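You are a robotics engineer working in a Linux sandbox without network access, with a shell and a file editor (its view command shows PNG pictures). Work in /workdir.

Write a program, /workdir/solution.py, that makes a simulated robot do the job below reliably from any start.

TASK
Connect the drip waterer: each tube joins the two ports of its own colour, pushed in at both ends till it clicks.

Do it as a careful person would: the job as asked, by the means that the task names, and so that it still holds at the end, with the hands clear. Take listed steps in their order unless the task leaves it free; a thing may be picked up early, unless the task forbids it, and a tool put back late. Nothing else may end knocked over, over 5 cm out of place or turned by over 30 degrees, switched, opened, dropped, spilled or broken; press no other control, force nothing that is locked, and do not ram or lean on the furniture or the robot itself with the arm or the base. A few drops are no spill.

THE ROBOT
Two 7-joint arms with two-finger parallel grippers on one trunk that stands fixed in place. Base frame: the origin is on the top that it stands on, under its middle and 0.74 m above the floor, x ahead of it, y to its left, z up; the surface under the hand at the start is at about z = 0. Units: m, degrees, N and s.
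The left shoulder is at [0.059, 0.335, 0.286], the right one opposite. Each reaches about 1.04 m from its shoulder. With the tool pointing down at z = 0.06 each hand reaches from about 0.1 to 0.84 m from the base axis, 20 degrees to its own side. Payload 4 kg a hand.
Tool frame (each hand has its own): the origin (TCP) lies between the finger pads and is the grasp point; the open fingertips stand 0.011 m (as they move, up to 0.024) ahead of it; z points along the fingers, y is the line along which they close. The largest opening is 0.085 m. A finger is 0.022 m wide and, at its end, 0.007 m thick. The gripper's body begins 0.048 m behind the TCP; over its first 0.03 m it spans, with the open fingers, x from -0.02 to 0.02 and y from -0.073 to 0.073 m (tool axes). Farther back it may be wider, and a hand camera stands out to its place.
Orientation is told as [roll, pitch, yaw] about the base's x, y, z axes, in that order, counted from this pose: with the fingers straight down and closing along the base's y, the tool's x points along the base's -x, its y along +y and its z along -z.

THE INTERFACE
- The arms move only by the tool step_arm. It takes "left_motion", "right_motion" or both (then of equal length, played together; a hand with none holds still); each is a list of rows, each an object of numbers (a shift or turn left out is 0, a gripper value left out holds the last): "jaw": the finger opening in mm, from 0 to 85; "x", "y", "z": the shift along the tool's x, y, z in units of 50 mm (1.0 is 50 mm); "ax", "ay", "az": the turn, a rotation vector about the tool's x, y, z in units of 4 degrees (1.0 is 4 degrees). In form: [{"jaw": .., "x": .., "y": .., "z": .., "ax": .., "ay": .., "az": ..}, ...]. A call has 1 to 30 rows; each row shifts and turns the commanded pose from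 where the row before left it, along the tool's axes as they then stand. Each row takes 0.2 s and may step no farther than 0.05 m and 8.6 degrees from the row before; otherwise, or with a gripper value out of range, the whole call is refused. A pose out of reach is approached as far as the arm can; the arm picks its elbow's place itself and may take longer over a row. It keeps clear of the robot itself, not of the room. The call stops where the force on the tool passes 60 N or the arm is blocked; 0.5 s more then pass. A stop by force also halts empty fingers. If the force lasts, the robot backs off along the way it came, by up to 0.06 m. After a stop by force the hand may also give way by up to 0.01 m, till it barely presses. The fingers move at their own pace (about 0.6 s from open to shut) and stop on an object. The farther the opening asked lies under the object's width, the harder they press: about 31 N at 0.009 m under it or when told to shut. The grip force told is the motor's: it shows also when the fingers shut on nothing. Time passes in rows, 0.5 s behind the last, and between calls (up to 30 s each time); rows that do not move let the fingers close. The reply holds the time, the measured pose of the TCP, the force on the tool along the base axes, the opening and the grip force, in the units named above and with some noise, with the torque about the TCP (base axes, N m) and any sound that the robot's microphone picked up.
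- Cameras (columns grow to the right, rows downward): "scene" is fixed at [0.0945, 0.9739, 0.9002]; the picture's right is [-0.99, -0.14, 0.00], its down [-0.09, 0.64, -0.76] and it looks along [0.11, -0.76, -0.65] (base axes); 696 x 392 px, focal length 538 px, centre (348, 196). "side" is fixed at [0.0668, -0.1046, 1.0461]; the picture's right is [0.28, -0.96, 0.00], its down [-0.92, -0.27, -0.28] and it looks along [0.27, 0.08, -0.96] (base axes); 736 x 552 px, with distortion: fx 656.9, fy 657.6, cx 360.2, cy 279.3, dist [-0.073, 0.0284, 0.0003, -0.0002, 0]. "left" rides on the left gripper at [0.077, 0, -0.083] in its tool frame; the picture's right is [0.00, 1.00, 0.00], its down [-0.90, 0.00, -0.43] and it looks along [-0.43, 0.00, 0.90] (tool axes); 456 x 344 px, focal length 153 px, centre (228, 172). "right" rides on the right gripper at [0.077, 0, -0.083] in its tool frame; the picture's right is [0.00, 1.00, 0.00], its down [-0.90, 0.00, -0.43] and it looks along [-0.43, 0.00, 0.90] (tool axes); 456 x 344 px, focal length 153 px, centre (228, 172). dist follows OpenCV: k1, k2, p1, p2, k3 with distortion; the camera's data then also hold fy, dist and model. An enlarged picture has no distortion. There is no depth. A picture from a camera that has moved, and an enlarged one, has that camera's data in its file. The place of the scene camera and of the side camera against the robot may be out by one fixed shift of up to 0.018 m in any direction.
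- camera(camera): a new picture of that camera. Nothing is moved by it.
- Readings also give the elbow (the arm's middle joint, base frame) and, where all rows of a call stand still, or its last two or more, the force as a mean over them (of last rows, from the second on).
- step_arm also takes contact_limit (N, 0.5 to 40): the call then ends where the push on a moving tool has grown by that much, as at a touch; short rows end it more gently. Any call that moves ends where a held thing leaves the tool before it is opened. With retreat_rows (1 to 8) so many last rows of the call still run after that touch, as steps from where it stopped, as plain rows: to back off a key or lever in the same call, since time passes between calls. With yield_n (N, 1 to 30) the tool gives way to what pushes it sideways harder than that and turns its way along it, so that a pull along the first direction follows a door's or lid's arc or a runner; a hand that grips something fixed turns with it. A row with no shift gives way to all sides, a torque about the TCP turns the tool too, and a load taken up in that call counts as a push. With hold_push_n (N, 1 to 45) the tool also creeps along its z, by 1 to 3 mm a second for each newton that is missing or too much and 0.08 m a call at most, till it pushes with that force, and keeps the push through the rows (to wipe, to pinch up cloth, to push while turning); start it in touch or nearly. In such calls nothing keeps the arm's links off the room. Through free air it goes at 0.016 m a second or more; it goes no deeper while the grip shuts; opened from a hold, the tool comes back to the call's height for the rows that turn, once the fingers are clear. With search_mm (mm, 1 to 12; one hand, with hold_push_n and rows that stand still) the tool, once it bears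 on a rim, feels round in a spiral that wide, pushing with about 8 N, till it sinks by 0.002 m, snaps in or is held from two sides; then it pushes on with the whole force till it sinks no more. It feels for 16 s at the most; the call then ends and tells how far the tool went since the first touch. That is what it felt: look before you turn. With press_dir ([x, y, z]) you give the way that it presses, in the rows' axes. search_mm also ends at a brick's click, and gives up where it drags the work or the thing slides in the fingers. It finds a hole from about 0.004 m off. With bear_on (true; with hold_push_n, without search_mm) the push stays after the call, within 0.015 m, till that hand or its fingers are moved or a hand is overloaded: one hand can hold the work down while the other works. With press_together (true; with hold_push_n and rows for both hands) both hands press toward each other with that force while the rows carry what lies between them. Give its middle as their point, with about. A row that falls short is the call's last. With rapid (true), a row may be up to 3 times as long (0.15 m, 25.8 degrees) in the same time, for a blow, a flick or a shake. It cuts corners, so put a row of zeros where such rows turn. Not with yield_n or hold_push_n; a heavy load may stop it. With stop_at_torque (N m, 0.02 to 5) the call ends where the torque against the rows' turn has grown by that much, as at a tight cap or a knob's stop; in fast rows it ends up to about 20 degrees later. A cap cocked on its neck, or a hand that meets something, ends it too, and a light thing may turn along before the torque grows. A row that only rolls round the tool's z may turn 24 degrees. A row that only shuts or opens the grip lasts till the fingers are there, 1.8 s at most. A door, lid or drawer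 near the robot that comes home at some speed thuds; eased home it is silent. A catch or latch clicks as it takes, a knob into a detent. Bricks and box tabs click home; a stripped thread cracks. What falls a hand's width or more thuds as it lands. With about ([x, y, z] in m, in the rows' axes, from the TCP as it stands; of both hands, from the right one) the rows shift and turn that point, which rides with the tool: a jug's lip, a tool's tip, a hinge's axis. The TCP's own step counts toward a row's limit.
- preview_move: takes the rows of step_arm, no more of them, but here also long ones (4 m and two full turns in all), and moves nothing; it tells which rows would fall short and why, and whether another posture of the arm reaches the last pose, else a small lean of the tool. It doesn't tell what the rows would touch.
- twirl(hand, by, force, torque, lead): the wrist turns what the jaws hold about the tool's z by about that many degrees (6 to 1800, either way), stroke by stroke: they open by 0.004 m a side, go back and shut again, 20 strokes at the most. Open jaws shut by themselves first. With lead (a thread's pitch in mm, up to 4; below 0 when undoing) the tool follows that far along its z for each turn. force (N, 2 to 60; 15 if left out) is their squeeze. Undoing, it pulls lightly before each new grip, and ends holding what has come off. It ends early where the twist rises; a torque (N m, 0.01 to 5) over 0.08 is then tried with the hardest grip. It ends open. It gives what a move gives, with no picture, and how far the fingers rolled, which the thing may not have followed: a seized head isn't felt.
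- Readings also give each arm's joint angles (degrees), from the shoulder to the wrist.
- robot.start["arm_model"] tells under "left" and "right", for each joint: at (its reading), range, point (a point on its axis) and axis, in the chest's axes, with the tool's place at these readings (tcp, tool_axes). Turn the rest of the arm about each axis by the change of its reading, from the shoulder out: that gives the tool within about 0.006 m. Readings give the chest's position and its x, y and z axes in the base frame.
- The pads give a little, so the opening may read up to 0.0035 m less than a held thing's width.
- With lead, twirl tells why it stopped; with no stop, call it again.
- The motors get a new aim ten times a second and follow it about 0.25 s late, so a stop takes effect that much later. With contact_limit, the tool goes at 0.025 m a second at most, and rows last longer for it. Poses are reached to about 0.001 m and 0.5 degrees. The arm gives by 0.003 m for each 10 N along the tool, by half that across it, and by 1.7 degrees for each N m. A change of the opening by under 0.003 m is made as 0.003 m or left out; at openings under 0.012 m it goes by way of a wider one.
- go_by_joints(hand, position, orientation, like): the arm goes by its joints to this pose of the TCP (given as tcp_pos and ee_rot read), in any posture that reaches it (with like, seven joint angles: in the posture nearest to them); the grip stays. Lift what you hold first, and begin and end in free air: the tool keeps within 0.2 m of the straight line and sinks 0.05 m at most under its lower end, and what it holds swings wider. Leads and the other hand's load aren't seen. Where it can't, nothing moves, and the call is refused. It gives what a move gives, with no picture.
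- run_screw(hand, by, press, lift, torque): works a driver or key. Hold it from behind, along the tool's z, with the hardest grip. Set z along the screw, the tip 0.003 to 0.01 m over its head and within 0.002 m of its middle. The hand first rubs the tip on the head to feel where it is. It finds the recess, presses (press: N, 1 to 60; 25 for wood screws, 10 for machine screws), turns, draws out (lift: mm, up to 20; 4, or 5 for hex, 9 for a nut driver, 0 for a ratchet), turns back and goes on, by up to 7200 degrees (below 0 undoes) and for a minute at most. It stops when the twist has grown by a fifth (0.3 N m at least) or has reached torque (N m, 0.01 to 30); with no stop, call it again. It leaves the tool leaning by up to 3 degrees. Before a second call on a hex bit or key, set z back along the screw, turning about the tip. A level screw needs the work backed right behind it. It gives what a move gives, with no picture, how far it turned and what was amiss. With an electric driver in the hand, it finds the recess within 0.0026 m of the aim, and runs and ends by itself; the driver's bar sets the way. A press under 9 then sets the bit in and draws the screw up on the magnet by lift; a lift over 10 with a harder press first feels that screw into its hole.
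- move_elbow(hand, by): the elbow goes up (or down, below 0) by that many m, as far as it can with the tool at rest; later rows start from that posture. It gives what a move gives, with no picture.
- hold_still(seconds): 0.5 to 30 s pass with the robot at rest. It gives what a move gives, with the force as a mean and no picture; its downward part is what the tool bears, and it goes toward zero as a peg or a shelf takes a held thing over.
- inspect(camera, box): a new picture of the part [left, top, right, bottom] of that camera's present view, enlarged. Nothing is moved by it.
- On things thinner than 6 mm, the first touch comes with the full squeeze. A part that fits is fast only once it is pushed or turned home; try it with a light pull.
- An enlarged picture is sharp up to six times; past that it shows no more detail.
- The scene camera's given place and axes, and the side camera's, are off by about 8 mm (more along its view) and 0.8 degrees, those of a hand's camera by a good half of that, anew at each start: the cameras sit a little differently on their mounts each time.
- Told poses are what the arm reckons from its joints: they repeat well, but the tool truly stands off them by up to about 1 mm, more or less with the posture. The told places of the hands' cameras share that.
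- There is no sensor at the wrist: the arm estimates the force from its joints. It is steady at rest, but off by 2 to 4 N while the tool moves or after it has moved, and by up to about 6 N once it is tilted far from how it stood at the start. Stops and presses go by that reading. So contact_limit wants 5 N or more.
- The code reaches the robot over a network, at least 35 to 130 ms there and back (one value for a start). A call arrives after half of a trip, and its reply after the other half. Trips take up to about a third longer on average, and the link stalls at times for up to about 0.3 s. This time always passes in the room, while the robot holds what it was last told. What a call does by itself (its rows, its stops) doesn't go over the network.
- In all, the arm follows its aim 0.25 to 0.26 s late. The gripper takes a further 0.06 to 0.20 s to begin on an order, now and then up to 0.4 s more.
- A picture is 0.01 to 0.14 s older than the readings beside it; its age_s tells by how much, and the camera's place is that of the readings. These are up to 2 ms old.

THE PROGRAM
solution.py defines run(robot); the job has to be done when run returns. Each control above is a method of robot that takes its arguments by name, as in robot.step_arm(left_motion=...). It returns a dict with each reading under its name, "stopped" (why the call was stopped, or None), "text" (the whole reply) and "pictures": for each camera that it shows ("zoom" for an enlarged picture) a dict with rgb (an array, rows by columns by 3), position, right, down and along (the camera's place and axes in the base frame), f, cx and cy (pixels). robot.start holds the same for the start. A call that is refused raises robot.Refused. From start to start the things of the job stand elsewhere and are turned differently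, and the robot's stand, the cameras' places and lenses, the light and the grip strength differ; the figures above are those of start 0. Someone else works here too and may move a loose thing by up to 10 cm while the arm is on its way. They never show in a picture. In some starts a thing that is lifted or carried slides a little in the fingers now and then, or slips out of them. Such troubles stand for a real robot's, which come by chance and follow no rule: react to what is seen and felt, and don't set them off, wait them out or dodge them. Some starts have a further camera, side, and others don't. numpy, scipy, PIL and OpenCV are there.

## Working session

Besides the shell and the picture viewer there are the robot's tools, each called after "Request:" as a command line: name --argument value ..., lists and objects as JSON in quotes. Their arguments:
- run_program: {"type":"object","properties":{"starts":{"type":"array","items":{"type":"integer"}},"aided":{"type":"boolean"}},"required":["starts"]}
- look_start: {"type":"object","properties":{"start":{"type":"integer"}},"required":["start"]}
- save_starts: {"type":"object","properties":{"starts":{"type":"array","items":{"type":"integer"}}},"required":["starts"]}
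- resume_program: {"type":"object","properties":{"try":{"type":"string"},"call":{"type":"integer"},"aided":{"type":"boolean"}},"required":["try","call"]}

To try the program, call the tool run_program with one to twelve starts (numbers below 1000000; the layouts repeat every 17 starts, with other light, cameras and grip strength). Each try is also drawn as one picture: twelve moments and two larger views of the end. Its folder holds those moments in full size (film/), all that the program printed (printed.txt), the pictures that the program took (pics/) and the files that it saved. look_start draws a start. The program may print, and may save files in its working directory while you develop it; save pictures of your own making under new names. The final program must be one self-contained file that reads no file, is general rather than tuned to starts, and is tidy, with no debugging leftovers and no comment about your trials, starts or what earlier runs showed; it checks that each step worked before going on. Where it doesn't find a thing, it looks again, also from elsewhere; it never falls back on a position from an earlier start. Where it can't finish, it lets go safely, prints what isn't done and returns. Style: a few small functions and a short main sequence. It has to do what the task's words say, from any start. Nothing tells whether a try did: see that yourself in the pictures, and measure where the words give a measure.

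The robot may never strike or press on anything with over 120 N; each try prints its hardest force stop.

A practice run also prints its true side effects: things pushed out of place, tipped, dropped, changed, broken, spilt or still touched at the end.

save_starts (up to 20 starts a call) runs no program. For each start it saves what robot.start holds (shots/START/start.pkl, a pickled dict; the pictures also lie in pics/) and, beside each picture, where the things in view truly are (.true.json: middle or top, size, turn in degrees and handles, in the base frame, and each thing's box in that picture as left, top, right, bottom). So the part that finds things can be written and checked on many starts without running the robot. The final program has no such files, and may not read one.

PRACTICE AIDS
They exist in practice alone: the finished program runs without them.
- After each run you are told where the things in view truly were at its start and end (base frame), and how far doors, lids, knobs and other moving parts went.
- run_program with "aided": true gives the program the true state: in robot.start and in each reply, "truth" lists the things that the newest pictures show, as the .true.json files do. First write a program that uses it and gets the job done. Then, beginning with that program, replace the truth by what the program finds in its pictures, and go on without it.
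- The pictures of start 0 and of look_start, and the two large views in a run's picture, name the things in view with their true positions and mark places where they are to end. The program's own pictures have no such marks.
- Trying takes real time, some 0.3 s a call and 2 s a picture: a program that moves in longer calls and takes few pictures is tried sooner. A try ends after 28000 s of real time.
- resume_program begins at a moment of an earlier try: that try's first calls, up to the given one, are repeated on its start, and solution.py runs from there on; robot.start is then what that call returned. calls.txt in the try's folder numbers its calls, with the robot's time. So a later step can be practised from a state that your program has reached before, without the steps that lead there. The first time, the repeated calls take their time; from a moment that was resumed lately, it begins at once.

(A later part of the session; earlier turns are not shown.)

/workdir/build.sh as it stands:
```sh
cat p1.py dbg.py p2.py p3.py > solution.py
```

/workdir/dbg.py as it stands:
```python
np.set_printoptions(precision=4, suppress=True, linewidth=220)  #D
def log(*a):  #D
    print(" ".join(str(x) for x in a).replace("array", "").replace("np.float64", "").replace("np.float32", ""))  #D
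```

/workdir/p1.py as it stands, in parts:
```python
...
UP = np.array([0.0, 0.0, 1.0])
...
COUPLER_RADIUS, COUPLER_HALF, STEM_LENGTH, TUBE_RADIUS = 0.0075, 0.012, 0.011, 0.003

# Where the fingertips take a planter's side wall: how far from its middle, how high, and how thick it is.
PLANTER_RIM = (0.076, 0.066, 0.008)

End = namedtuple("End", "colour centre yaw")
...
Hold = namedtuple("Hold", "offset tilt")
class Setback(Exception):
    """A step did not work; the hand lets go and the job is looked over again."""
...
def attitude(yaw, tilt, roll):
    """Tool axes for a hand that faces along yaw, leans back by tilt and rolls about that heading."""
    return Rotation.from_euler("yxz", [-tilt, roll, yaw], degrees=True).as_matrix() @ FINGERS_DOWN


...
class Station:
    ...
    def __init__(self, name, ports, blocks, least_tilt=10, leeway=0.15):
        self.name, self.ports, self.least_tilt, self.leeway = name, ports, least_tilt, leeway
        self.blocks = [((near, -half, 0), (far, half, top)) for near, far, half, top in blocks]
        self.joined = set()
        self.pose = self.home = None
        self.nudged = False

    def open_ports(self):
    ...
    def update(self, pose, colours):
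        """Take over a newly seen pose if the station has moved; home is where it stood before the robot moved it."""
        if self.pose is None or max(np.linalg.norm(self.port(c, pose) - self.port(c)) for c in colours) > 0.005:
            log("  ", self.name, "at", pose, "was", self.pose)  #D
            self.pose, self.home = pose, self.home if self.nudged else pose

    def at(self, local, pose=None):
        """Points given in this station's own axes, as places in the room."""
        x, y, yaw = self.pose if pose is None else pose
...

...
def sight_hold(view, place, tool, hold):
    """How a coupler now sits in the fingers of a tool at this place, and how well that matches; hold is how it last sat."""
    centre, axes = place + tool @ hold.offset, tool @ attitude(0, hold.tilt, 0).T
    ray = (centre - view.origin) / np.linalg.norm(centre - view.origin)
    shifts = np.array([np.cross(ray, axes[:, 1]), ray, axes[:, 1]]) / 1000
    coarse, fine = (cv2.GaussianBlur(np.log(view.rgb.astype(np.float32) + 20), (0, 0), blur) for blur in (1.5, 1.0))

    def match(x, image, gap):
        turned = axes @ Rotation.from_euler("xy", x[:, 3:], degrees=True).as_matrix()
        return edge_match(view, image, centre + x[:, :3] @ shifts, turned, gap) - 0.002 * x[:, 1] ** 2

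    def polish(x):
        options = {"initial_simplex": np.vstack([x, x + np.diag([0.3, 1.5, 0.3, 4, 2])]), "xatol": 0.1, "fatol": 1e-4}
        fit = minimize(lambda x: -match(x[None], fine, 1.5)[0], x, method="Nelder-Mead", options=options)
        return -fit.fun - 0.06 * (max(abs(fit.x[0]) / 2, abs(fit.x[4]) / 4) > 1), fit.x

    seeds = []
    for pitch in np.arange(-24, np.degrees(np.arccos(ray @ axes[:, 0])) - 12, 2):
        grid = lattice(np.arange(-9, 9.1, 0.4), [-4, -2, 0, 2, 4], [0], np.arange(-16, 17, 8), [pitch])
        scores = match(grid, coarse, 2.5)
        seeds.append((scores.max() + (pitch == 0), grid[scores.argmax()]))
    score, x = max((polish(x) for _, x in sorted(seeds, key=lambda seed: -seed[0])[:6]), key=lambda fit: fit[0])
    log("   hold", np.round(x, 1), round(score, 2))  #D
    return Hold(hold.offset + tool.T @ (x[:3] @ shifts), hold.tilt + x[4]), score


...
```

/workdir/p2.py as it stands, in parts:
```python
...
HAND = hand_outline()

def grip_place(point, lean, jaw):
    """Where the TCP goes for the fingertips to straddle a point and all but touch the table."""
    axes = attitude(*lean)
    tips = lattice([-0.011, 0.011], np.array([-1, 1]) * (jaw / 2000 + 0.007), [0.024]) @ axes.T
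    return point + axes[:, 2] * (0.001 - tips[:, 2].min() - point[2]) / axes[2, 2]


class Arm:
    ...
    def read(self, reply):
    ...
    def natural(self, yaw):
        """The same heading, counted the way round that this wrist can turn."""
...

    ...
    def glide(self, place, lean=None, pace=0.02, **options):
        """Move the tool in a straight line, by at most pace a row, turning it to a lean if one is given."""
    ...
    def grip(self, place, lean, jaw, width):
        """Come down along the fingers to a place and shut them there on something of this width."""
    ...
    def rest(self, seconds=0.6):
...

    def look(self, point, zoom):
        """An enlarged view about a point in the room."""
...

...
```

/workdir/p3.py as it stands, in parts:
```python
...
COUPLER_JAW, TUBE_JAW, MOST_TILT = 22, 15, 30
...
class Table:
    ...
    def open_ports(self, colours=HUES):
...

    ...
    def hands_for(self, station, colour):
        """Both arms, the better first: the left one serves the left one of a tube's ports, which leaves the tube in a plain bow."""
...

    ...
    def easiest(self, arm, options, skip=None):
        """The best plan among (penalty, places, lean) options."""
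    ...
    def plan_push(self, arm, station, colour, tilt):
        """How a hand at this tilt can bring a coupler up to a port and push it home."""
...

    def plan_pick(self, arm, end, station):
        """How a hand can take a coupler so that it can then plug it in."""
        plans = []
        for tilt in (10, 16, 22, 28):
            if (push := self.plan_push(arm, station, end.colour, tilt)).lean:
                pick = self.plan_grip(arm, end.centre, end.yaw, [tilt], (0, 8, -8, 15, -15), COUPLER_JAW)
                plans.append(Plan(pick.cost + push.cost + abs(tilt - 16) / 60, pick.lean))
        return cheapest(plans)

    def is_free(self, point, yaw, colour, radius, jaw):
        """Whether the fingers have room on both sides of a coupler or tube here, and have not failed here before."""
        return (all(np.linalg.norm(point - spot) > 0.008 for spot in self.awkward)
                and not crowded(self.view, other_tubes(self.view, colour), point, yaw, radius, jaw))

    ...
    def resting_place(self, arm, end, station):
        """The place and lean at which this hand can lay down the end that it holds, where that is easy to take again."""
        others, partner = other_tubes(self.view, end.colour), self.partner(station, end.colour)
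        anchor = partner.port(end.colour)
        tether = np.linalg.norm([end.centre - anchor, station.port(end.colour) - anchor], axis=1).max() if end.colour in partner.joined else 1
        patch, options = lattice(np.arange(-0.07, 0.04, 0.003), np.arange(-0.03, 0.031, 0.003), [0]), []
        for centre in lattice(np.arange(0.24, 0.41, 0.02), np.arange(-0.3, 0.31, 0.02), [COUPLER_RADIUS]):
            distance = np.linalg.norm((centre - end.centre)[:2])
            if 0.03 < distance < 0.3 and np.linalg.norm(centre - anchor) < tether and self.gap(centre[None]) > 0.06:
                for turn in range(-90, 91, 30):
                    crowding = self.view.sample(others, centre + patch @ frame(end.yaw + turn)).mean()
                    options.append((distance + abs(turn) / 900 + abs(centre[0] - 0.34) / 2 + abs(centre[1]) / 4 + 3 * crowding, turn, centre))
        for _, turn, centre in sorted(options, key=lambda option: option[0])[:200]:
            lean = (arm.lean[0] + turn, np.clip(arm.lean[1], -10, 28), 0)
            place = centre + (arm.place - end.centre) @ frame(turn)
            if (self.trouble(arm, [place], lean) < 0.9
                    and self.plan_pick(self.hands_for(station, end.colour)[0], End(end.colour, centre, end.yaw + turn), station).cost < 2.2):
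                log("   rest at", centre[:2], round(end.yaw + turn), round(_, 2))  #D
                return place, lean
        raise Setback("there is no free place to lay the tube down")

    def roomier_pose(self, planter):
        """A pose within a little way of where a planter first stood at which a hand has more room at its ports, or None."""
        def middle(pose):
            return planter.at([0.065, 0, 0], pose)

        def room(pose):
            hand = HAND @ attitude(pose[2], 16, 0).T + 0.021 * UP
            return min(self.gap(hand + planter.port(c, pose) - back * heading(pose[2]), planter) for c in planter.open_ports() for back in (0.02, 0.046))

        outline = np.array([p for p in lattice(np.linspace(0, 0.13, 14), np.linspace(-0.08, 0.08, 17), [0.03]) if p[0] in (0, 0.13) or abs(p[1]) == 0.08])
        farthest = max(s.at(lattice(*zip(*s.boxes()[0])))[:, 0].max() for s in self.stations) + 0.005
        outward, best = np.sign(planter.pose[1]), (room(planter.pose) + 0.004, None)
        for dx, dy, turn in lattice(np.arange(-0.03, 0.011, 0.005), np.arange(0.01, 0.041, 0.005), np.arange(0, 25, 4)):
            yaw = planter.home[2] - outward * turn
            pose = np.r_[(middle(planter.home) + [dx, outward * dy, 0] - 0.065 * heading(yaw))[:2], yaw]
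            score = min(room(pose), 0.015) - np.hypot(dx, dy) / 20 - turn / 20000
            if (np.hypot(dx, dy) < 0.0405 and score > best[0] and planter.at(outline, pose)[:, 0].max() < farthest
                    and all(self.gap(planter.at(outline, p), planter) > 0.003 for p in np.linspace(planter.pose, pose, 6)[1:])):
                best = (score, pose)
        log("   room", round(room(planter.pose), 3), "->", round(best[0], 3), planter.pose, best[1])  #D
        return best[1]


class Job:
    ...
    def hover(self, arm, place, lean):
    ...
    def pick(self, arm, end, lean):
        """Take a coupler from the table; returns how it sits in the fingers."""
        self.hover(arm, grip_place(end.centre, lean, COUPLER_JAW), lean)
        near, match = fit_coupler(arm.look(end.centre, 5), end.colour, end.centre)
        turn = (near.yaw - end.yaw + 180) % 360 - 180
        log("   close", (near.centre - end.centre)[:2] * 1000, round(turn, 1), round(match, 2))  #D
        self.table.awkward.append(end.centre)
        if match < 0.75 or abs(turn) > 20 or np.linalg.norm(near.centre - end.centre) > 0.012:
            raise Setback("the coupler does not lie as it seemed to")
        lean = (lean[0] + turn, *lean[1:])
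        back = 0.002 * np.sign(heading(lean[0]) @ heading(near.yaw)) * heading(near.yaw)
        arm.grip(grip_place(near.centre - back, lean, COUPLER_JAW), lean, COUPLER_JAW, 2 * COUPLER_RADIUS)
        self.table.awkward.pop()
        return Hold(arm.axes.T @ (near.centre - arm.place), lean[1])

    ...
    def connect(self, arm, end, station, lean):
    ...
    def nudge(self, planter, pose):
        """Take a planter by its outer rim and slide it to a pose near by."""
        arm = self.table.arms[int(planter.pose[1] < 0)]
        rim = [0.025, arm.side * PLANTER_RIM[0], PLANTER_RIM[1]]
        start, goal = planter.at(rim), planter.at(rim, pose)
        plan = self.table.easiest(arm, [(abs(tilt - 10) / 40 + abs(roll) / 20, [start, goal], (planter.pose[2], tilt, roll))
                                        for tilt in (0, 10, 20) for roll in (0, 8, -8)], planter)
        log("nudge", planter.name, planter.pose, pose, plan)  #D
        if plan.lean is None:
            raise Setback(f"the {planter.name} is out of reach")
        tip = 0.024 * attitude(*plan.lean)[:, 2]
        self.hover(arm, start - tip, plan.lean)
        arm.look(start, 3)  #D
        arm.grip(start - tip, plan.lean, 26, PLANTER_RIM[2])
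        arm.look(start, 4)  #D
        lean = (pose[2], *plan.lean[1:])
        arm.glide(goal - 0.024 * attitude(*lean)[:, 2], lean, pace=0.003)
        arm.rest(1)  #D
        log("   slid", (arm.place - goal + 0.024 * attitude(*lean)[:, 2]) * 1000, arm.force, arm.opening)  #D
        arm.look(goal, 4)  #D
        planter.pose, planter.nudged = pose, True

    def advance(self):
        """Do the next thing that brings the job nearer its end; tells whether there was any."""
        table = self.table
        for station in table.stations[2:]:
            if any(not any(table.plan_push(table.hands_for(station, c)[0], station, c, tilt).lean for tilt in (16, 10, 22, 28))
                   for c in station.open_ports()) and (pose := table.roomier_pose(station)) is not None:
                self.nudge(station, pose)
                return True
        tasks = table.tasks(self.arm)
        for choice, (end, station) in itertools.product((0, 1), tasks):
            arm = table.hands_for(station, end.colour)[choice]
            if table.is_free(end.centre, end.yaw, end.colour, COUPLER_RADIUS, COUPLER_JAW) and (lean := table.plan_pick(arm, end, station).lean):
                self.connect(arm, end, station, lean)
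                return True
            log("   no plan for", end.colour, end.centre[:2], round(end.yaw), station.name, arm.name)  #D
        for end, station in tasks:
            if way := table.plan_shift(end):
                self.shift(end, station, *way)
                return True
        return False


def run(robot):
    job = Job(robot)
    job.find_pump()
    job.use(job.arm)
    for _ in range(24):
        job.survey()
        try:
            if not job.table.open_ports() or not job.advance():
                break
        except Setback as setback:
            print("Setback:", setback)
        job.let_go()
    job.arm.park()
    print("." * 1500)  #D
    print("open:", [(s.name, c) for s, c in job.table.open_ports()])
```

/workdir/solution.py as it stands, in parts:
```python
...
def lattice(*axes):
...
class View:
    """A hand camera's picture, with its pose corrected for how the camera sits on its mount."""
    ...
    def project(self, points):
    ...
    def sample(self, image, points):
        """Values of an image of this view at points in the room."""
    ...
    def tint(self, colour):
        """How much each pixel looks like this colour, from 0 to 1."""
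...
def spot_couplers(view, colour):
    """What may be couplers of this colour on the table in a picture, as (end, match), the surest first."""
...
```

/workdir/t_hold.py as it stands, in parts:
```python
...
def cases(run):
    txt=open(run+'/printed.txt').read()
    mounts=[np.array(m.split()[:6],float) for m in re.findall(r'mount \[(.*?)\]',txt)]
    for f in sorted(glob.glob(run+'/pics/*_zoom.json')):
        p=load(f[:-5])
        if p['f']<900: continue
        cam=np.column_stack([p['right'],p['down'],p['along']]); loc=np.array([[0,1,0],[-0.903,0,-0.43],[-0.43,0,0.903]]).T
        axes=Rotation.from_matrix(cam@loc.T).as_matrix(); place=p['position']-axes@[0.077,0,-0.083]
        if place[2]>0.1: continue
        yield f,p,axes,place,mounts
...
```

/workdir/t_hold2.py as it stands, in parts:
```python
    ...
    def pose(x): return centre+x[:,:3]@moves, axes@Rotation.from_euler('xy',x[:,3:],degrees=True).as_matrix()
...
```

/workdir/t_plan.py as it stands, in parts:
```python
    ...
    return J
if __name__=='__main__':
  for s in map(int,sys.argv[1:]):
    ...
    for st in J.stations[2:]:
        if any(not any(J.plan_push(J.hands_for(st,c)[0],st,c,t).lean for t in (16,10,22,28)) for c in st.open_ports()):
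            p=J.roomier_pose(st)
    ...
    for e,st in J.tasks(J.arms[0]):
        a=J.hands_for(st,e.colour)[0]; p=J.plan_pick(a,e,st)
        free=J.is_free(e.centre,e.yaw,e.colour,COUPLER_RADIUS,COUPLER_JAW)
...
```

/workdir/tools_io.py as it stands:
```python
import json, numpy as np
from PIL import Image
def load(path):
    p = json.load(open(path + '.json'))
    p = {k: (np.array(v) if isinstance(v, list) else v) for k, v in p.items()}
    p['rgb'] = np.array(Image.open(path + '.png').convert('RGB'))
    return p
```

```bash
cd /workdir && python - <<'EOF'
s=open('p3.py').read()
old=s[s.index("    def plan_pick(self"):s.index("    def is_free(")]
new='''    def push_costs(self, arm, station, colour):
        """The tilts at which a hand can serve a port, with what each costs."""
        costs = {tilt: self.plan_push(arm, station, colour, tilt).cost + abs(tilt - 16) / 60 for tilt in (10, 16, 22, 28)}
        return {tilt: cost for tilt, cost in costs.items() if cost < np.inf}

    def plan_pick(self, arm, end, push_costs):
        """How a hand can take a coupler so that it can then plug it in."""
        leans = [(arm.natural(end.yaw), tilt, roll) for tilt in push_costs for roll in (0, 8, -8, 15, -15)]
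        return self.easiest(arm, [(push_costs[lean[1]] + abs(lean[2]) / 20, [grip_place(end.centre, lean, COUPLER_JAW)], lean) for lean in leans])

'''
s=s.replace(old,new)
s=s.replace('''        for _, turn, centre in sorted(options, key=lambda option: option[0])[:200]:
''','''        taker = self.hands_for(station, end.colour)[0]
        costs = self.push_costs(taker, station, end.colour) or {16: 0}
        for _, turn, centre in sorted(options, key=lambda option: option[0])[:200]:
''')
s=s.replace('''self.plan_pick(self.hands_for(station, end.colour)[0], End(end.colour, centre, end.yaw + turn), station).cost < 2.2):''','''self.plan_pick(taker, End(end.colour, centre, end.yaw + turn), costs).cost < min(costs.values()) + 0.9):''')
s=s.replace('''            if any(not any(table.plan_push(table.hands_for(station, c)[0], station, c, tilt).lean for tilt in (16, 10, 22, 28))
                   for c in station.open_ports()) and (pose := table.roomier_pose(station)) is not None:''','''            if table.is_hemmed_in(station) and (pose := table.roomier_pose(station)) is not None:''')
s=s.replace('''    def roomier_pose(''','''    def is_hemmed_in(self, station):
        return any(all(self.plan_push(self.hands_for(station, colour)[0], station, colour, tilt).lean is None for tilt in (16, 10, 22, 28))
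                   for colour in station.open_ports())

    def roomier_pose(''')
s=s.replace('''            if table.is_free(end.centre, end.yaw, end.colour, COUPLER_RADIUS, COUPLER_JAW) and (lean := table.plan_pick(arm, end, station).lean):
                self.connect(arm, end, station, lean)
                return True
''','''            if table.is_free(end.centre, end.yaw, end.colour, COUPLER_RADIUS, COUPLER_JAW):
                if lean := table.plan_pick(arm, end, table.push_costs(arm, station, end.colour)).lean:
                    self.connect(arm, end, station, lean)
                    return True
''')
s=s.replace("for s in self.stations) + 0.005","for s in self.stations) + 0.016")
s=s.replace("hand = HAND @ attitude(pose[2], 16, 0).T + 0.021 * UP","hand = HAND @ attitude(pose[2], 12, 0).T + 0.021 * UP")
s=s.replace("np.arange(0.01, 0.041, 0.005), np.arange(0, 25, 4))","np.arange(0.012, 0.043, 0.005), np.arange(0, 25, 4))").replace("np.hypot(dx, dy) < 0.0405","np.hypot(dx, dy) < 0.0425")
open('p3.py','w').write(s)
s=open('t_plan.py').read()
s=s.replace("if any(not any(J.plan_push(J.hands_for(st,c)[0],st,c,t).lean for t in (16,10,22,28)) for c in st.open_ports()):","if J.is_hemmed_in(st):").replace("p=J.plan_pick(a,e,st)","p=J.plan_pick(a,e,J.push_costs(a,st,e.colour))")
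open('t_plan.py','w').write(s)
EOF
sh build.sh; (python t_plan.py 16 > tmp/p0.txt 2>&1 & python t_plan.py 7 2 > tmp/p1.txt 2>&1; wait); cat tmp/p0.txt tmp/p1.txt
```

```text
   room -0.027 -> 0.013 [ 0.5798  0.2929 23.2118] [0.5797 0.3269 3.2118]
   room -0.025 -> 0.012 [ 0.5903 -0.1743  7.2123] [ 0.592  -0.2378 27.2123]
16 wL 28/0/24 1.0 | wR 16/0/16 0.5 | yL reach NOREST [l [246. -10.   0.] d=0.16] | yR 16/0/-8 1.1 | bL 28/0/0 1.1 | bR 28/-8/0 0.7 | gL 16/0/0 0.0 | gR 28/0/-24 1.3 | rL 16/15/16 1.6 | rR 28/0/0 0.3 11.6
   room -0.024 -> 0.003 [  0.5664  -0.1803 -30.269 ] [ 0.558  -0.2479 -6.269 ]
   rest at [0.26 0.24] 71 0.28
7 wL 28/0/16 0.6 | wR 16/0/8 0.4 | yL 16/0/0 0.0 | yR 28/0/8 1.2 | bL 22/0/-16 1.7 | bR 16/0/0 0.1 | gL 28/-15/0 1.6 | gR 16/0/-16 0.4 | rL reach [r [-254.   10.    0.] d=0.11] | rR 28/0/0 0.6 15.2
   room -0.006 -> 0.014 [  0.566   -0.2329 -13.2079] [ 0.5642 -0.2583 -1.2079]
2 wL 28/0/16 0.6 | wR 16/0/0 0.1 | yL 16/0/0 0.0 | yR 28/0/0 0.8 | bL 16/-8/8 0.8 | bR 16/0/0 0.1 | gL crowd NOWAY | gR 16/15/-16 1.3 | rL 16/8/8 1.2 | rR 16/0/0 0.2 9.7
```

Request:
run_program --starts '[16,7,1]'

```text
start 16: the program ran to its end; ended at 761 s after 656 calls; force stops 0; side effects: none; picture: runs/010_start16/film.png
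truly, at the start (base frame, m): red tube middle [0.241, 0.073, 0.003]; red coupler middle [0.268, 0.351, 0.007], turned -8.0 degrees; red coupler middle [0.194, -0.202, 0.007], turned -8.0 degrees; blue tube middle [0.239, -0.018, 0.006]; blue coupler middle [0.213, 0.23, 0.007], turned 110.0 degrees; blue coupler middle [0.272, -0.264, 0.007], turned 4.0 degrees; green tube middle [0.369, -0.248, 0.004]; green coupler middle [0.333, -0.067, 0.007], turned 10.0 degrees; green coupler middle [0.405, -0.429, 0.007], turned 10.0 degrees; yellow tube middle [0.439, -0.145, 0.004]; yellow coupler middle [0.451, 0.009, 0.007], turned -6.0 degrees; yellow coupler middle [0.426, -0.299, 0.007], turned -6.0 degrees; white tube middle [0.241, 0.11, 0.006]; white coupler middle [0.309, 0.237, 0.007], turned 131.0 degrees; white coupler middle [0.177, -0.018, 0.007], turned -23.0 degrees; water canister middle [0.555, 0.14, 0.083], turned -94.0 degrees
truly, at the end (base frame, m): red tube middle [0.241, 0.073, 0.003]; red coupler middle [0.268, 0.351, 0.007], turned -8.0 degrees; red coupler middle [0.194, -0.202, 0.007], turned -8.0 degrees; blue tube middle [0.239, -0.018, 0.006]; blue coupler middle [0.213, 0.23, 0.007], turned 110.0 degrees; blue coupler middle [0.272, -0.264, 0.007], turned 4.0 degrees; green tube middle [0.369, -0.248, 0.004]; green coupler middle [0.333, -0.067, 0.007], turned 10.0 degrees; green coupler middle [0.405, -0.429, 0.007], turned 10.0 degrees; yellow tube middle [0.439, -0.145, 0.004]; yellow coupler middle [0.451, 0.009, 0.007], turned -6.0 degrees; yellow coupler middle [0.426, -0.299, 0.007], turned -6.0 degrees; white tube middle [0.241, 0.11, 0.006]; white coupler middle [0.309, 0.237, 0.007], turned 131.0 degrees; white coupler middle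 [0.177, -0.018, 0.007], turned -23.0 degrees
asked; the commanded pose now lies on the row's line, as far along as the tool got None [0.5654 0.3623 0.0972] [-0.7 -1.3  1.2] 721.9
   down [-2.3369 -2.2171  9.1669] [-0.5 -1.6  0.5]
Setback: the fingers met something on their way down
   room -0.026 -> 0.013 [ 0.5787  0.2916 21.9379] [0.574  0.3256 1.9379]
nudge left planter [ 0.5787  0.2916 21.9379] [0.574  0.3256 1.9379] Plan(cost=(1.553410048923448), lean=((21.93791328522445), 20, 8))
     > stopped in row 6 (left hand): the force on the tool changed by as much as was asked; the commanded pose now lies on the row's line, as far along as the tool got None [0.5648 0.3632 0.0974] [ 0.8 -0.6  2.8] 751.5
   down [-2.0369 -2.4171  9.0669] [ 0.9 -0.7  2.4]
Setback: the fingers met something on their way down
............................................................................................................................................................................................................................................................................................................................................................................................................................................................................................................................................................................................................................................................................................................................................................................................................................................................................................................................................................................................................................................................................................................................................................................................................................................................................................................................................................................................................................................................................................................................................................
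open: [('pump', 'white'), ('canister', 'white'), ('pump', 'yellow'), ('right planter', 'yellow'), ('pump', 'blue'), ('left planter', 'blue'), ('pump', 'green'), ('right planter', 'green'), ('pump', 'red'), ('left planter', 'red')]

start 7: the program ran to its end; ended at 833 s after 679 calls; force stops 0; side effects: none; picture: runs/010_start7/film.png
truly, at the start (base frame, m): red tube middle [0.19, 0.05, 0.003]; red coupler middle [0.143, 0.326, 0.007], turned 8.0 degrees; red coupler middle [0.238, -0.225, 0.007], turned 8.0 degrees; blue tube middle [0.366, 0.148, 0.003]; blue coupler middle [0.424, 0.39, 0.007], turned -15.0 degrees; blue coupler middle [0.308, -0.095, 0.007], turned -16.0 degrees; green tube middle [0.425, -0.081, 0.004]; green coupler middle [0.418, 0.103, 0.007], turned 1.0 degrees; green coupler middle [0.432, -0.266, 0.007], turned 1.0 degrees; yellow tube middle [0.387, -0.214, 0.004]; yellow coupler middle [0.386, -0.059, 0.007], turned -1.0 degrees; yellow coupler middle [0.388, -0.368, 0.007], turned -1.0 degrees; white tube middle [0.309, 0.151, 0.004]; white coupler middle [0.313, 0.295, 0.007], turned -3.0 degrees; white coupler middle [0.305, 0.007, 0.007], turned -3.0 degrees; water canister middle [0.57, 0.151, 0.083], turned -88.0 degrees
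truly, at the end (base frame, m): red tube middle [0.19, 0.05, 0.003]; red coupler middle [0.143, 0.326, 0.007], turned 8.0 degrees; red coupler middle [0.238, -0.225, 0.007], turned 8.0 degrees; blue tube middle [0.366, 0.148, 0.003]; blue coupler middle [0.424, 0.39, 0.007], turned -15.0 degrees; blue coupler middle [0.308, -0.095, 0.007], turned -16.0 degrees; green tube middle [0.425, -0.081, 0.004]; green coupler middle [0.418, 0.103, 0.007], turned 1.0 degrees; green coupler middle [0.432, -0.266, 0.007], turned 1.0 degrees; yellow tube middle [0.387, -0.214, 0.004]; yellow coupler middle [0.386, -0.059, 0.007], turned -1.0 degrees; yellow coupler middle [0.388, -0.368, 0.007], turned -1.0 degrees; white tube middle [0.309, 0.151, 0.004]; white coupler middle [0.313, 0.295, 0.007], turned -3.0 degrees; white coupler middle [0.305, 0.007, 0.007], turned -3.0 degrees; black velvet planter middle [0.562, 0.326, 0.077], turned -78.0 degrees
pose now lies on the row's line, as far along as the tool got None [ 0.5453 -0.2531  0.0961] [-2.4  1.7  4.9] 792.9
   down [-1.1812  1.2786  6.7946] [-1.4  1.8  2.9]
Setback: the fingers met something on their way down
   room -0.024 -> 0.002 [  0.5678  -0.1817 -32.343 ] [ 0.5584 -0.249  -8.343 ]
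nudge right planter [  0.5678  -0.1817 -32.343 ] [ 0.5584 -0.249  -8.343 ] Plan(cost=(0.4021600966807478), lean=((-32.342996107977854), 10, -8))
     > stopped in row 6 (right hand): the force on the tool changed by as much as was asked; the commanded pose now lies on the row's line, as far along as the tool got None [ 0.5463 -0.2524  0.0965] [-2.1  0.4  1.9] 823.4
   down [0.0188 2.0786 7.0946] [-1.9  0.3  1.9]
Setback: the fingers met something on their way down
............................................................................................................................................................................................................................................................................................................................................................................................................................................................................................................................................................................................................................................................................................................................................................................................................................................................................................................................................................................................................................................................................................................................................................................................................................................................................................................................................................................................................................................................................................................................................................
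open: [('pump', 'white'), ('canister', 'white'), ('pump', 'yellow'), ('right planter', 'yellow'), ('pump', 'blue'), ('left planter', 'blue'), ('pump', 'green'), ('right planter', 'green'), ('pump', 'red'), ('left planter', 'red')]

start 1: the program ran to its end; ended at 660 s after 486 calls; force stops 0; side effects: none; picture: runs/010_start1/film.png
truly, at the start (base frame, m): red tube middle [0.222, -0.002, 0.003]; red coupler middle [0.22, 0.277, 0.007], turned -2.0 degrees; red coupler middle [0.224, -0.282, 0.007], turned -2.0 degrees; blue tube middle [0.314, 0.079, 0.005]; blue coupler middle [0.286, 0.325, 0.007], turned -9.0 degrees; blue coupler middle [0.412, -0.14, 0.008], turned 134.0 degrees; green tube middle [0.305, -0.12, 0.004]; green coupler middle [0.336, 0.062, 0.007], turned -7.0 degrees; green coupler middle [0.275, -0.302, 0.007], turned -9.0 degrees; yellow tube middle [0.359, -0.189, 0.004]; yellow coupler middle [0.369, -0.035, 0.007], turned -17.0 degrees; yellow coupler middle [0.348, -0.343, 0.007], turned -7.0 degrees; white tube middle [0.368, 0.257, 0.004]; white coupler middle [0.357, 0.401, 0.007], turned 3.0 degrees; white coupler middle [0.378, 0.113, 0.007], turned 3.0 degrees; silver dragon planter middle [0.499, -0.298, 0.077], turned -107.0 degrees
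truly, at the end (base frame, m): red tube middle [0.36, 0.138, 0.019]; red coupler middle [0.461, 0.35, 0.036], turned -67.0 degrees; red coupler middle [0.469, -0.055, 0.036], turned -99.0 degrees; blue tube middle [0.362, 0.115, 0.016]; blue coupler middle [0.477, 0.271, 0.036], turned 100.0 degrees; blue coupler middle [0.469, -0.015, 0.036], turned 93.0 degrees; green tube middle [0.361, -0.194, 0.021]; green coupler middle [0.469, -0.095, 0.036], turned -42.0 degrees; green coupler middle [0.415, -0.314, 0.036], turned -110.0 degrees; yellow tube middle [0.374, -0.178, 0.025]; yellow coupler middle [0.469, -0.135, 0.036], turned -76.0 degrees; yellow coupler middle [0.439, -0.237, 0.036], turned -110.0 degrees; white tube middle [0.394, 0.078, 0.028]; white coupler middle [0.467, 0.144, 0.036], turned -84.0 degrees; white coupler middle [0.469, 0.025, 0.036], turned 92.0 degrees; black velvet planter middle [0.543, 0.326, 0.077], turned -78.0 degrees
   0.25] 0.88 1.0
   pushed [ 1.3 -0.5  0.8] [-1.3  1.1  1.5] snap : it sank and bears again, or is held from [ 43.  50. -17.  83.  34.  47. 103.]
   pulled 0.1 4.5
connect red [0.2197 0.2763] to left planter left [90. 16. 15.]
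   close [ 1.5283 -0.2625] 0.6 0.97
   grip 0.0157 [ 0.4 -0.1 -0.1] [ 1.7 -0.8 -0.4]
   hold [ 1.2  2.4 -0.5 -6.6 -3.6] 0.47
   hold [ -0.8  -1.   -0.5 -14.9   3.1] 0.81
   socket [ 0.   -1.    0.25] 0.95 1.0
   pushed [ 2.8  0.5 -0.2] [-1.5  0.   0.5] snap : it sank and bears again, or is held from [ -8.  38. -29. 119.  59.  43. 104.]
   pulled 0.2 6.2
connect red [ 0.2383 -0.1308] to pump right [-103.   16.    0.]
   close [-0.4109  0.09  ] 0.6 0.97
   grip 0.0149 [ 0.5  0.1 -0.4] [0.3 0.6 0. ]
   hold [-0.3  0.   1.3 -0.5  0.5] 0.85
   hold [-0.3 -0.5 -0.9 -0.5 -0.5] 0.84
   socket [ 0.   0.  -0.5] 0.98 1.0
   pushed [1.9 0.4 0.6] [ 0.8  0.5 -0.3] snap ): it sank and bears again, or is held fro [ 31.  43. -21. 102.  47.  44.  98.]
   pulled 0.1 6.7
............................................................................................................................................................................................................................................................................................................................................................................................................................................................................................................................................................................................................................................................................................................................................................................................................................................................................................................................................................................................................................................................................................................................................................................................................................................................................................................................................................................................................................................................................................................................................................
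open: []
```

```bash
cd /workdir && python - <<'EOF'
import glob,json,cv2,numpy as np
L=[]
for s in (16,7):
    F=[f for f in sorted(glob.glob(f'runs/010_start{s}/pics/*_zoom.json')) if abs(json.load(open(f))['f']-459)<3 and json.load(open(f))['position'][2]<0.3]
    L.append(cv2.imread(F[0][:-5]+'.png')); print(F[0])
    G=sorted(glob.glob(f'runs/010_start{s}/film/*.png')); 
im=cv2.resize(np.hstack(L),None,fx=1.4,fy=1.4)
cv2.imwrite('tmp/a.png',im)
EOF
grep -h "down \[" runs/010_start16/printed.txt | head -3;  grep -h "down \[" runs/010_start7/printed.txt | head -3; grep "hold\|Setback\|trouble\|shift\|SEEN\|weak\|no plan" runs/010_start1/printed.txt
```

```text
runs/010_start16/pics/056_zoom.json
runs/010_start7/pics/087_zoom.json
   down [-2.1369 -2.1171  9.1669] [ 0.6 -1.7  1. ]
   down [-2.3369 -2.4171  9.1669] [-0.5 -0.2  2.6]
   down [-2.1369 -2.3171  9.0669] [-0.1 -1.4  0.9]
   down [0.2188 1.2786 6.7946] [0.4 1.3 2.7]
   down [-0.3812  1.0786  7.0946] [1.  4.1 3.7]
   down [-0.2812  1.6786  7.0946] [-0.2  0.7  2.2]
   hold [ 0.   0.3 -1.  -0.3  0.1] 0.78
   hold [-0.5 -0.2  0.6 -0.2 -1.4] 0.73
   hold [-0.2  0.3  0.4 -7.8  0. ] 0.78
   hold [-0.5 -0.2 -0.2 -7.5 -0.3] 0.7
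   hold [-0.3  0.2  0.3 -0.   0.1] 0.83
   hold [-0.4 -0.2 -0.8  1.1 -0.1] 0.8
   hold [-0.2 -0.1 -1.3 -0.7  0.3] 0.89
   hold [ 0.   0.   0.6 -1.5  0. ] 0.83
   weak survey ['left planter', 'pump', 'right planter'] [('green', ([0.3325, 0.0605]), 88, (0.7)), ('blue', ([ 0.4299, -0.2257]), -70, (0.56)), ('green', ([ 0.2777, -0.2963]), -95, (0.75)), ('green', ([0.3302, 0.0583]), 98, (0.56)), ('green', ([0.3303, 0.0581]), 97, (0.56)), ('green', ([0.3317, 0.0592]), 91, (0.64))]
   hold [-0.2  0.1 -1.  -4.4  0.5] 0.82
   hold [ 0.3  0.7  0.5 -2.5  0. ] 0.84
   hold [ 1.  -0.7 -0.5 17.8 12.4] 0.68
   hold [-0.3 -2.   0.2 19.5  0.2] 0.73
   hold [-0.3 -0.3  0.7  5.   1. ] 0.76
   hold [-0.8  0.4 -1.5  5.  -0.5] 0.78
   hold [-0.   1.8 -1.3  1.3 -0.9] 0.79
   hold [-0.3 -1.2  0.8 -1.2  0.6] 0.8
   hold [ 1.2  2.4 -0.5 -6.6 -3.6] 0.47
   hold [ -0.8  -1.   -0.5 -14.9   3.1] 0.81
   hold [-0.3  0.   1.3 -0.5  0.5] 0.85
   hold [-0.3 -0.5 -0.9 -0.5 -0.5] 0.84
```

View /workdir/tmp/a.png

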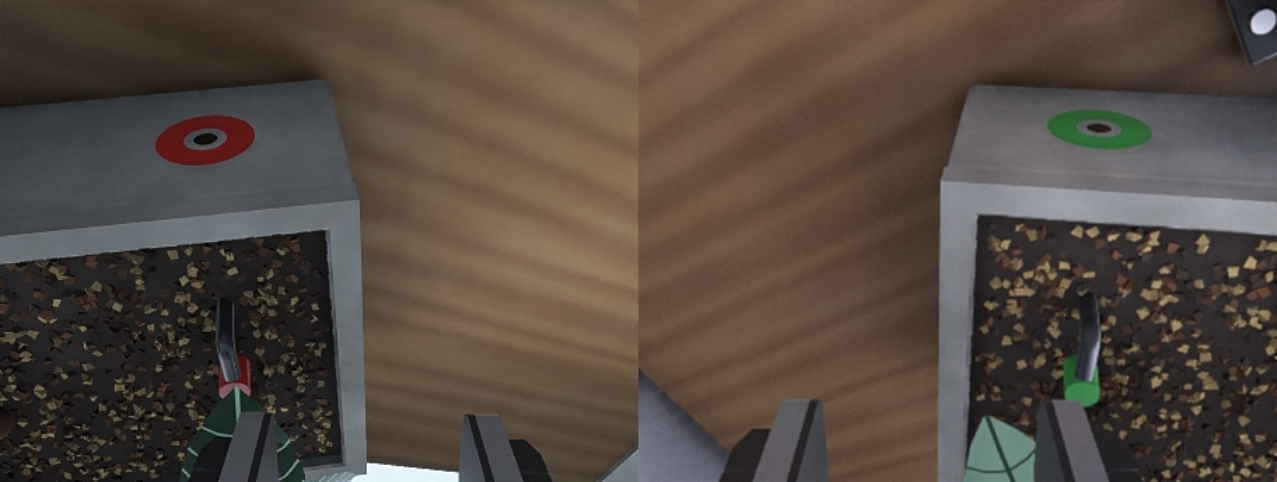

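```bash
cd /workdir && cat > tools_run.py <<'EOF'
import sys,re,glob,json
exec(open('/workdir/solution.py').read())
from tools_io import load
def tiles(run):
    F=[f[:-5] for f in sorted(glob.glob(run+'/pics/*_zoom.json'),key=lambda f:int(f.split('/')[-1].split('_')[0]))]
    J=[json.load(open(f+'.json')) for f in F]
    K=[f for f,j in zip(F,J) if j['position'][2]>0.4]
    return [K[i:i+6] for i in range(0,len(K),6)]
def mounts(run):
    return [np.array(m.split()[:6],float) for m in re.findall(r'mount \[(.*?)\]',open(run+'/printed.txt').read())]
def pano(run,k,hand=0):
    whole, f, centre = np.zeros((688, 1368, 3), np.uint8), 459.0, np.array([684.0, 516.0])
    for n in tiles(run)[k]:
        tile=load(n); scale=f/tile['f']; shift = centre - 0.5 - scale * (np.array([tile["cx"], tile["cy"]]) - 0.5)
        cv2.warpAffine(tile["rgb"], np.c_[np.eye(2) * scale, shift], whole.shape[1::-1], whole, borderMode=cv2.BORDER_TRANSPARENT)
    M=mounts(run)
    return View({**tile, "rgb": whole, "f": f, "cx": centre[0], "cy": centre[1]}, M[min(hand,len(M)-1)] if M else np.zeros(6))
def top(view,res=0.0015,z=0.005):
    g=lattice(np.arange(0.68,0.08,-res),np.arange(0.48,-0.48,-res),[z]); n=len(np.arange(0.68,0.08,-res))
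    return view.sample(view.rgb,g).reshape(n,-1,3).astype(np.uint8)
if __name__=='__main__':
    run=sys.argv[1]; T=tiles(run); ks=[int(k) for k in sys.argv[3:]] or range(len(T)); cols=int(sys.argv[2]); L=[]
    for k in ks:
        im=top(pano(run,k),0.96*cols/1280).copy(); im=(255*(im/255)**0.75).astype(np.uint8); cv2.putText(im,f"{k%len(T)}:{T[k][0].split('/')[-1][:-5]}",(3,16),0,0.5,(255,255,0),1); L.append(im)
    while len(L)%cols: L.append(L[0]*0)
    cv2.imwrite('/workdir/tmp/a.png',np.vstack([np.hstack(L[i:i+cols]) for i in range(0,len(L),cols)])[...,::-1])
EOF
python - <<'EOF'
from tools_run import *
run='runs/010_start1'
L=[]
for k in range(len(tiles(run)))[1:9]:
    v=pano(run,k,1 if k in (3,4) else 0); f=spot_couplers(v,'green')[:2]; print(k,np.round(v.origin,2),[(np.round(e.centre[:2],3),round(m,2)) for e,m in f])
    e=[e for e,m in f if e.centre[1]>0]
    if e and k in (1,4,5,6):
        c=v.project(e[0].centre).astype(int); w=np.s_[c[1]-25:c[1]+25,c[0]-35:c[0]+35]
        L.append(cv2.resize(np.vstack([v.rgb[w],np.dstack([v.tint('green')[w]*255]*3).astype(np.uint8)]),None,fx=4.5,fy=4.5,interpolation=cv2.INTER_NEAREST))
        print(cv2.cvtColor(v.rgb[w][22:28:2,35:36].astype(np.float32)/255,cv2.COLOR_RGB2HSV).reshape(-1,3))
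cv2.imwrite('tmp/a.png',np.hstack(L)[...,::-1])
EOF
```

```text
1 [ 0.19 -0.    0.44] [(array([ 0.277, -0.3  ]), np.float64(0.87)), (array([0.336, 0.061]), np.float64(0.85))]
[[132.       0.5769   0.4078]
 [130.7463   0.5447   0.4824]
 [130.       0.5496   0.5137]]
2 [ 0.19 -0.    0.44] [(array([0.336, 0.061]), np.float64(0.89)), (array([ 0.277, -0.3  ]), np.float64(0.87))]
3 [0.19 0.   0.45] [(array([ 0.276, -0.3  ]), np.float64(0.81)), (array([0.332, 0.061]), np.float64(0.81))]
4 [0.19 0.   0.45] [(array([0.333, 0.061]), np.float64(0.82)), (array([ 0.276, -0.3  ]), np.float64(0.81))]
[[128.1356   0.5364   0.4314]
 [125.5385   0.5652   0.451 ]
 [124.1096   0.4932   0.5804]]
5 [ 0.19 -0.    0.44] [(array([ 0.277, -0.3  ]), np.float64(0.88)), (array([ 0.501, -0.103]), np.float64(0.73))]
6 [0.33 0.14 0.44] [(array([ 0.278, -0.296]), np.float64(0.74)), (array([0.33 , 0.058]), np.float64(0.56))]
[[134.5455   0.5455   0.4745]
 [133.6364   0.5323   0.4863]
 [131.831    0.5868   0.4745]]
7 [ 0.33 -0.14  0.44] [(array([ 0.277, -0.3  ]), np.float64(0.91)), (array([0.332, 0.059]), np.float64(0.64))]
8 [ 0.19 -0.    0.44] [(array([ 0.277, -0.3  ]), np.float64(0.87)), (array([0.333, 0.061]), np.float64(0.87))]
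```

View /workdir/tmp/a.png

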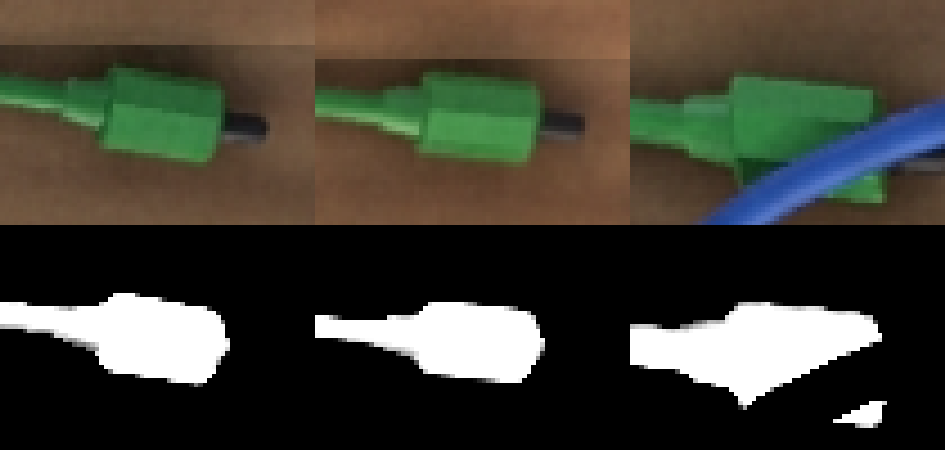

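```bash
cd /workdir && python - <<'EOF'
s=open('p2.py').read()
s=s.replace('''def grip_place(point, lean, jaw):
    """Where the TCP goes for the fingertips to straddle a point and all but touch the table."""''','''def grip_place(point, lean, jaw, floor=0.0):
    """Where the TCP goes for the fingertips to straddle a point and all but touch what lies under it."""''')
s=s.replace("(0.001 - tips[:, 2].min() - point[2])","(floor + 0.001 - tips[:, 2].min() - point[2])")
open('p2.py','w').write(s)
s=open('p1.py').read()
s=s.replace('''# Where the fingertips take a planter's side wall: how far from its middle, how high, and how thick it is.
PLANTER_RIM = (0.076, 0.066, 0.008)
''','''RIM_OFFSET, RIM_WIDTH, SOIL_HEIGHT = 0.076, 0.008, 0.0685
''').replace("0.003\n\nRIM","0.003\nRIM")
s=s.replace("[-4, -2, 0, 2, 4], [0], np.arange(-16, 17, 8)","[-3, 0, 3], [-0.8, 0, 0.8], np.arange(-20, 21, 8)")
s=s.replace("        self.nudged = False\n","        self.nudges = 0\n").replace("self.home if self.nudged else pose","self.home if self.nudges else pose")
open('p1.py','w').write(s)
s=open('p3.py').read()
old=s[s.index("        rim = [0.025"):s.index("    def advance(")]
new='''        planter.nudges += 1
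        rim = [0.025, arm.side * RIM_OFFSET, SOIL_HEIGHT]
        options = [(tilt / 20 + abs(roll) / 20, [grip_place(planter.at(rim, p), (p[2], tilt, roll), 24, SOIL_HEIGHT) for p in (planter.pose, pose)],
                    (planter.pose[2], tilt, roll)) for tilt in (0, 6, 12, 18) for roll in (0, 6 * arm.side)]
        lean = self.table.easiest(arm, options, planter).lean
        log("nudge", planter.name, planter.pose, pose, lean)  #D
        if lean is None:
            raise Setback(f"the {planter.name} is out of reach")
        start, goal = next(places for _, places, option in options if option == lean)
        self.hover(arm, start, lean)
        arm.grip(start, lean, 24, RIM_WIDTH)
        arm.look(start + 0.02 * arm.axes[:, 2], 5)  #D
        arm.glide(goal, (pose[2], *lean[1:]), pace=0.003)
        arm.rest(1)  #D
        log("   slid", (arm.place - goal) * 1000, arm.force, arm.opening)  #D
        arm.look(goal, 3)  #D

'''
s=s.replace(old,new)
s=s.replace("if table.is_hemmed_in(station) and (pose","if station.nudges < 3 and table.is_hemmed_in(station) and (pose")
s=s.replace("return Hold(arm.axes.T @ (near.centre - arm.place), lean[1])","return Hold(arm.axes.T @ (near.centre - arm.place) * [1, 0, 1], lean[1])")
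s=s.replace('print("." * 1500)  #D','print(" " * 1500)  #D')
open('p3.py','w').write(s)
EOF
sh build.sh; df -h /workdir | tail -1
```

```text
/dev/vda        252G  2.1G   80G   3% /
```

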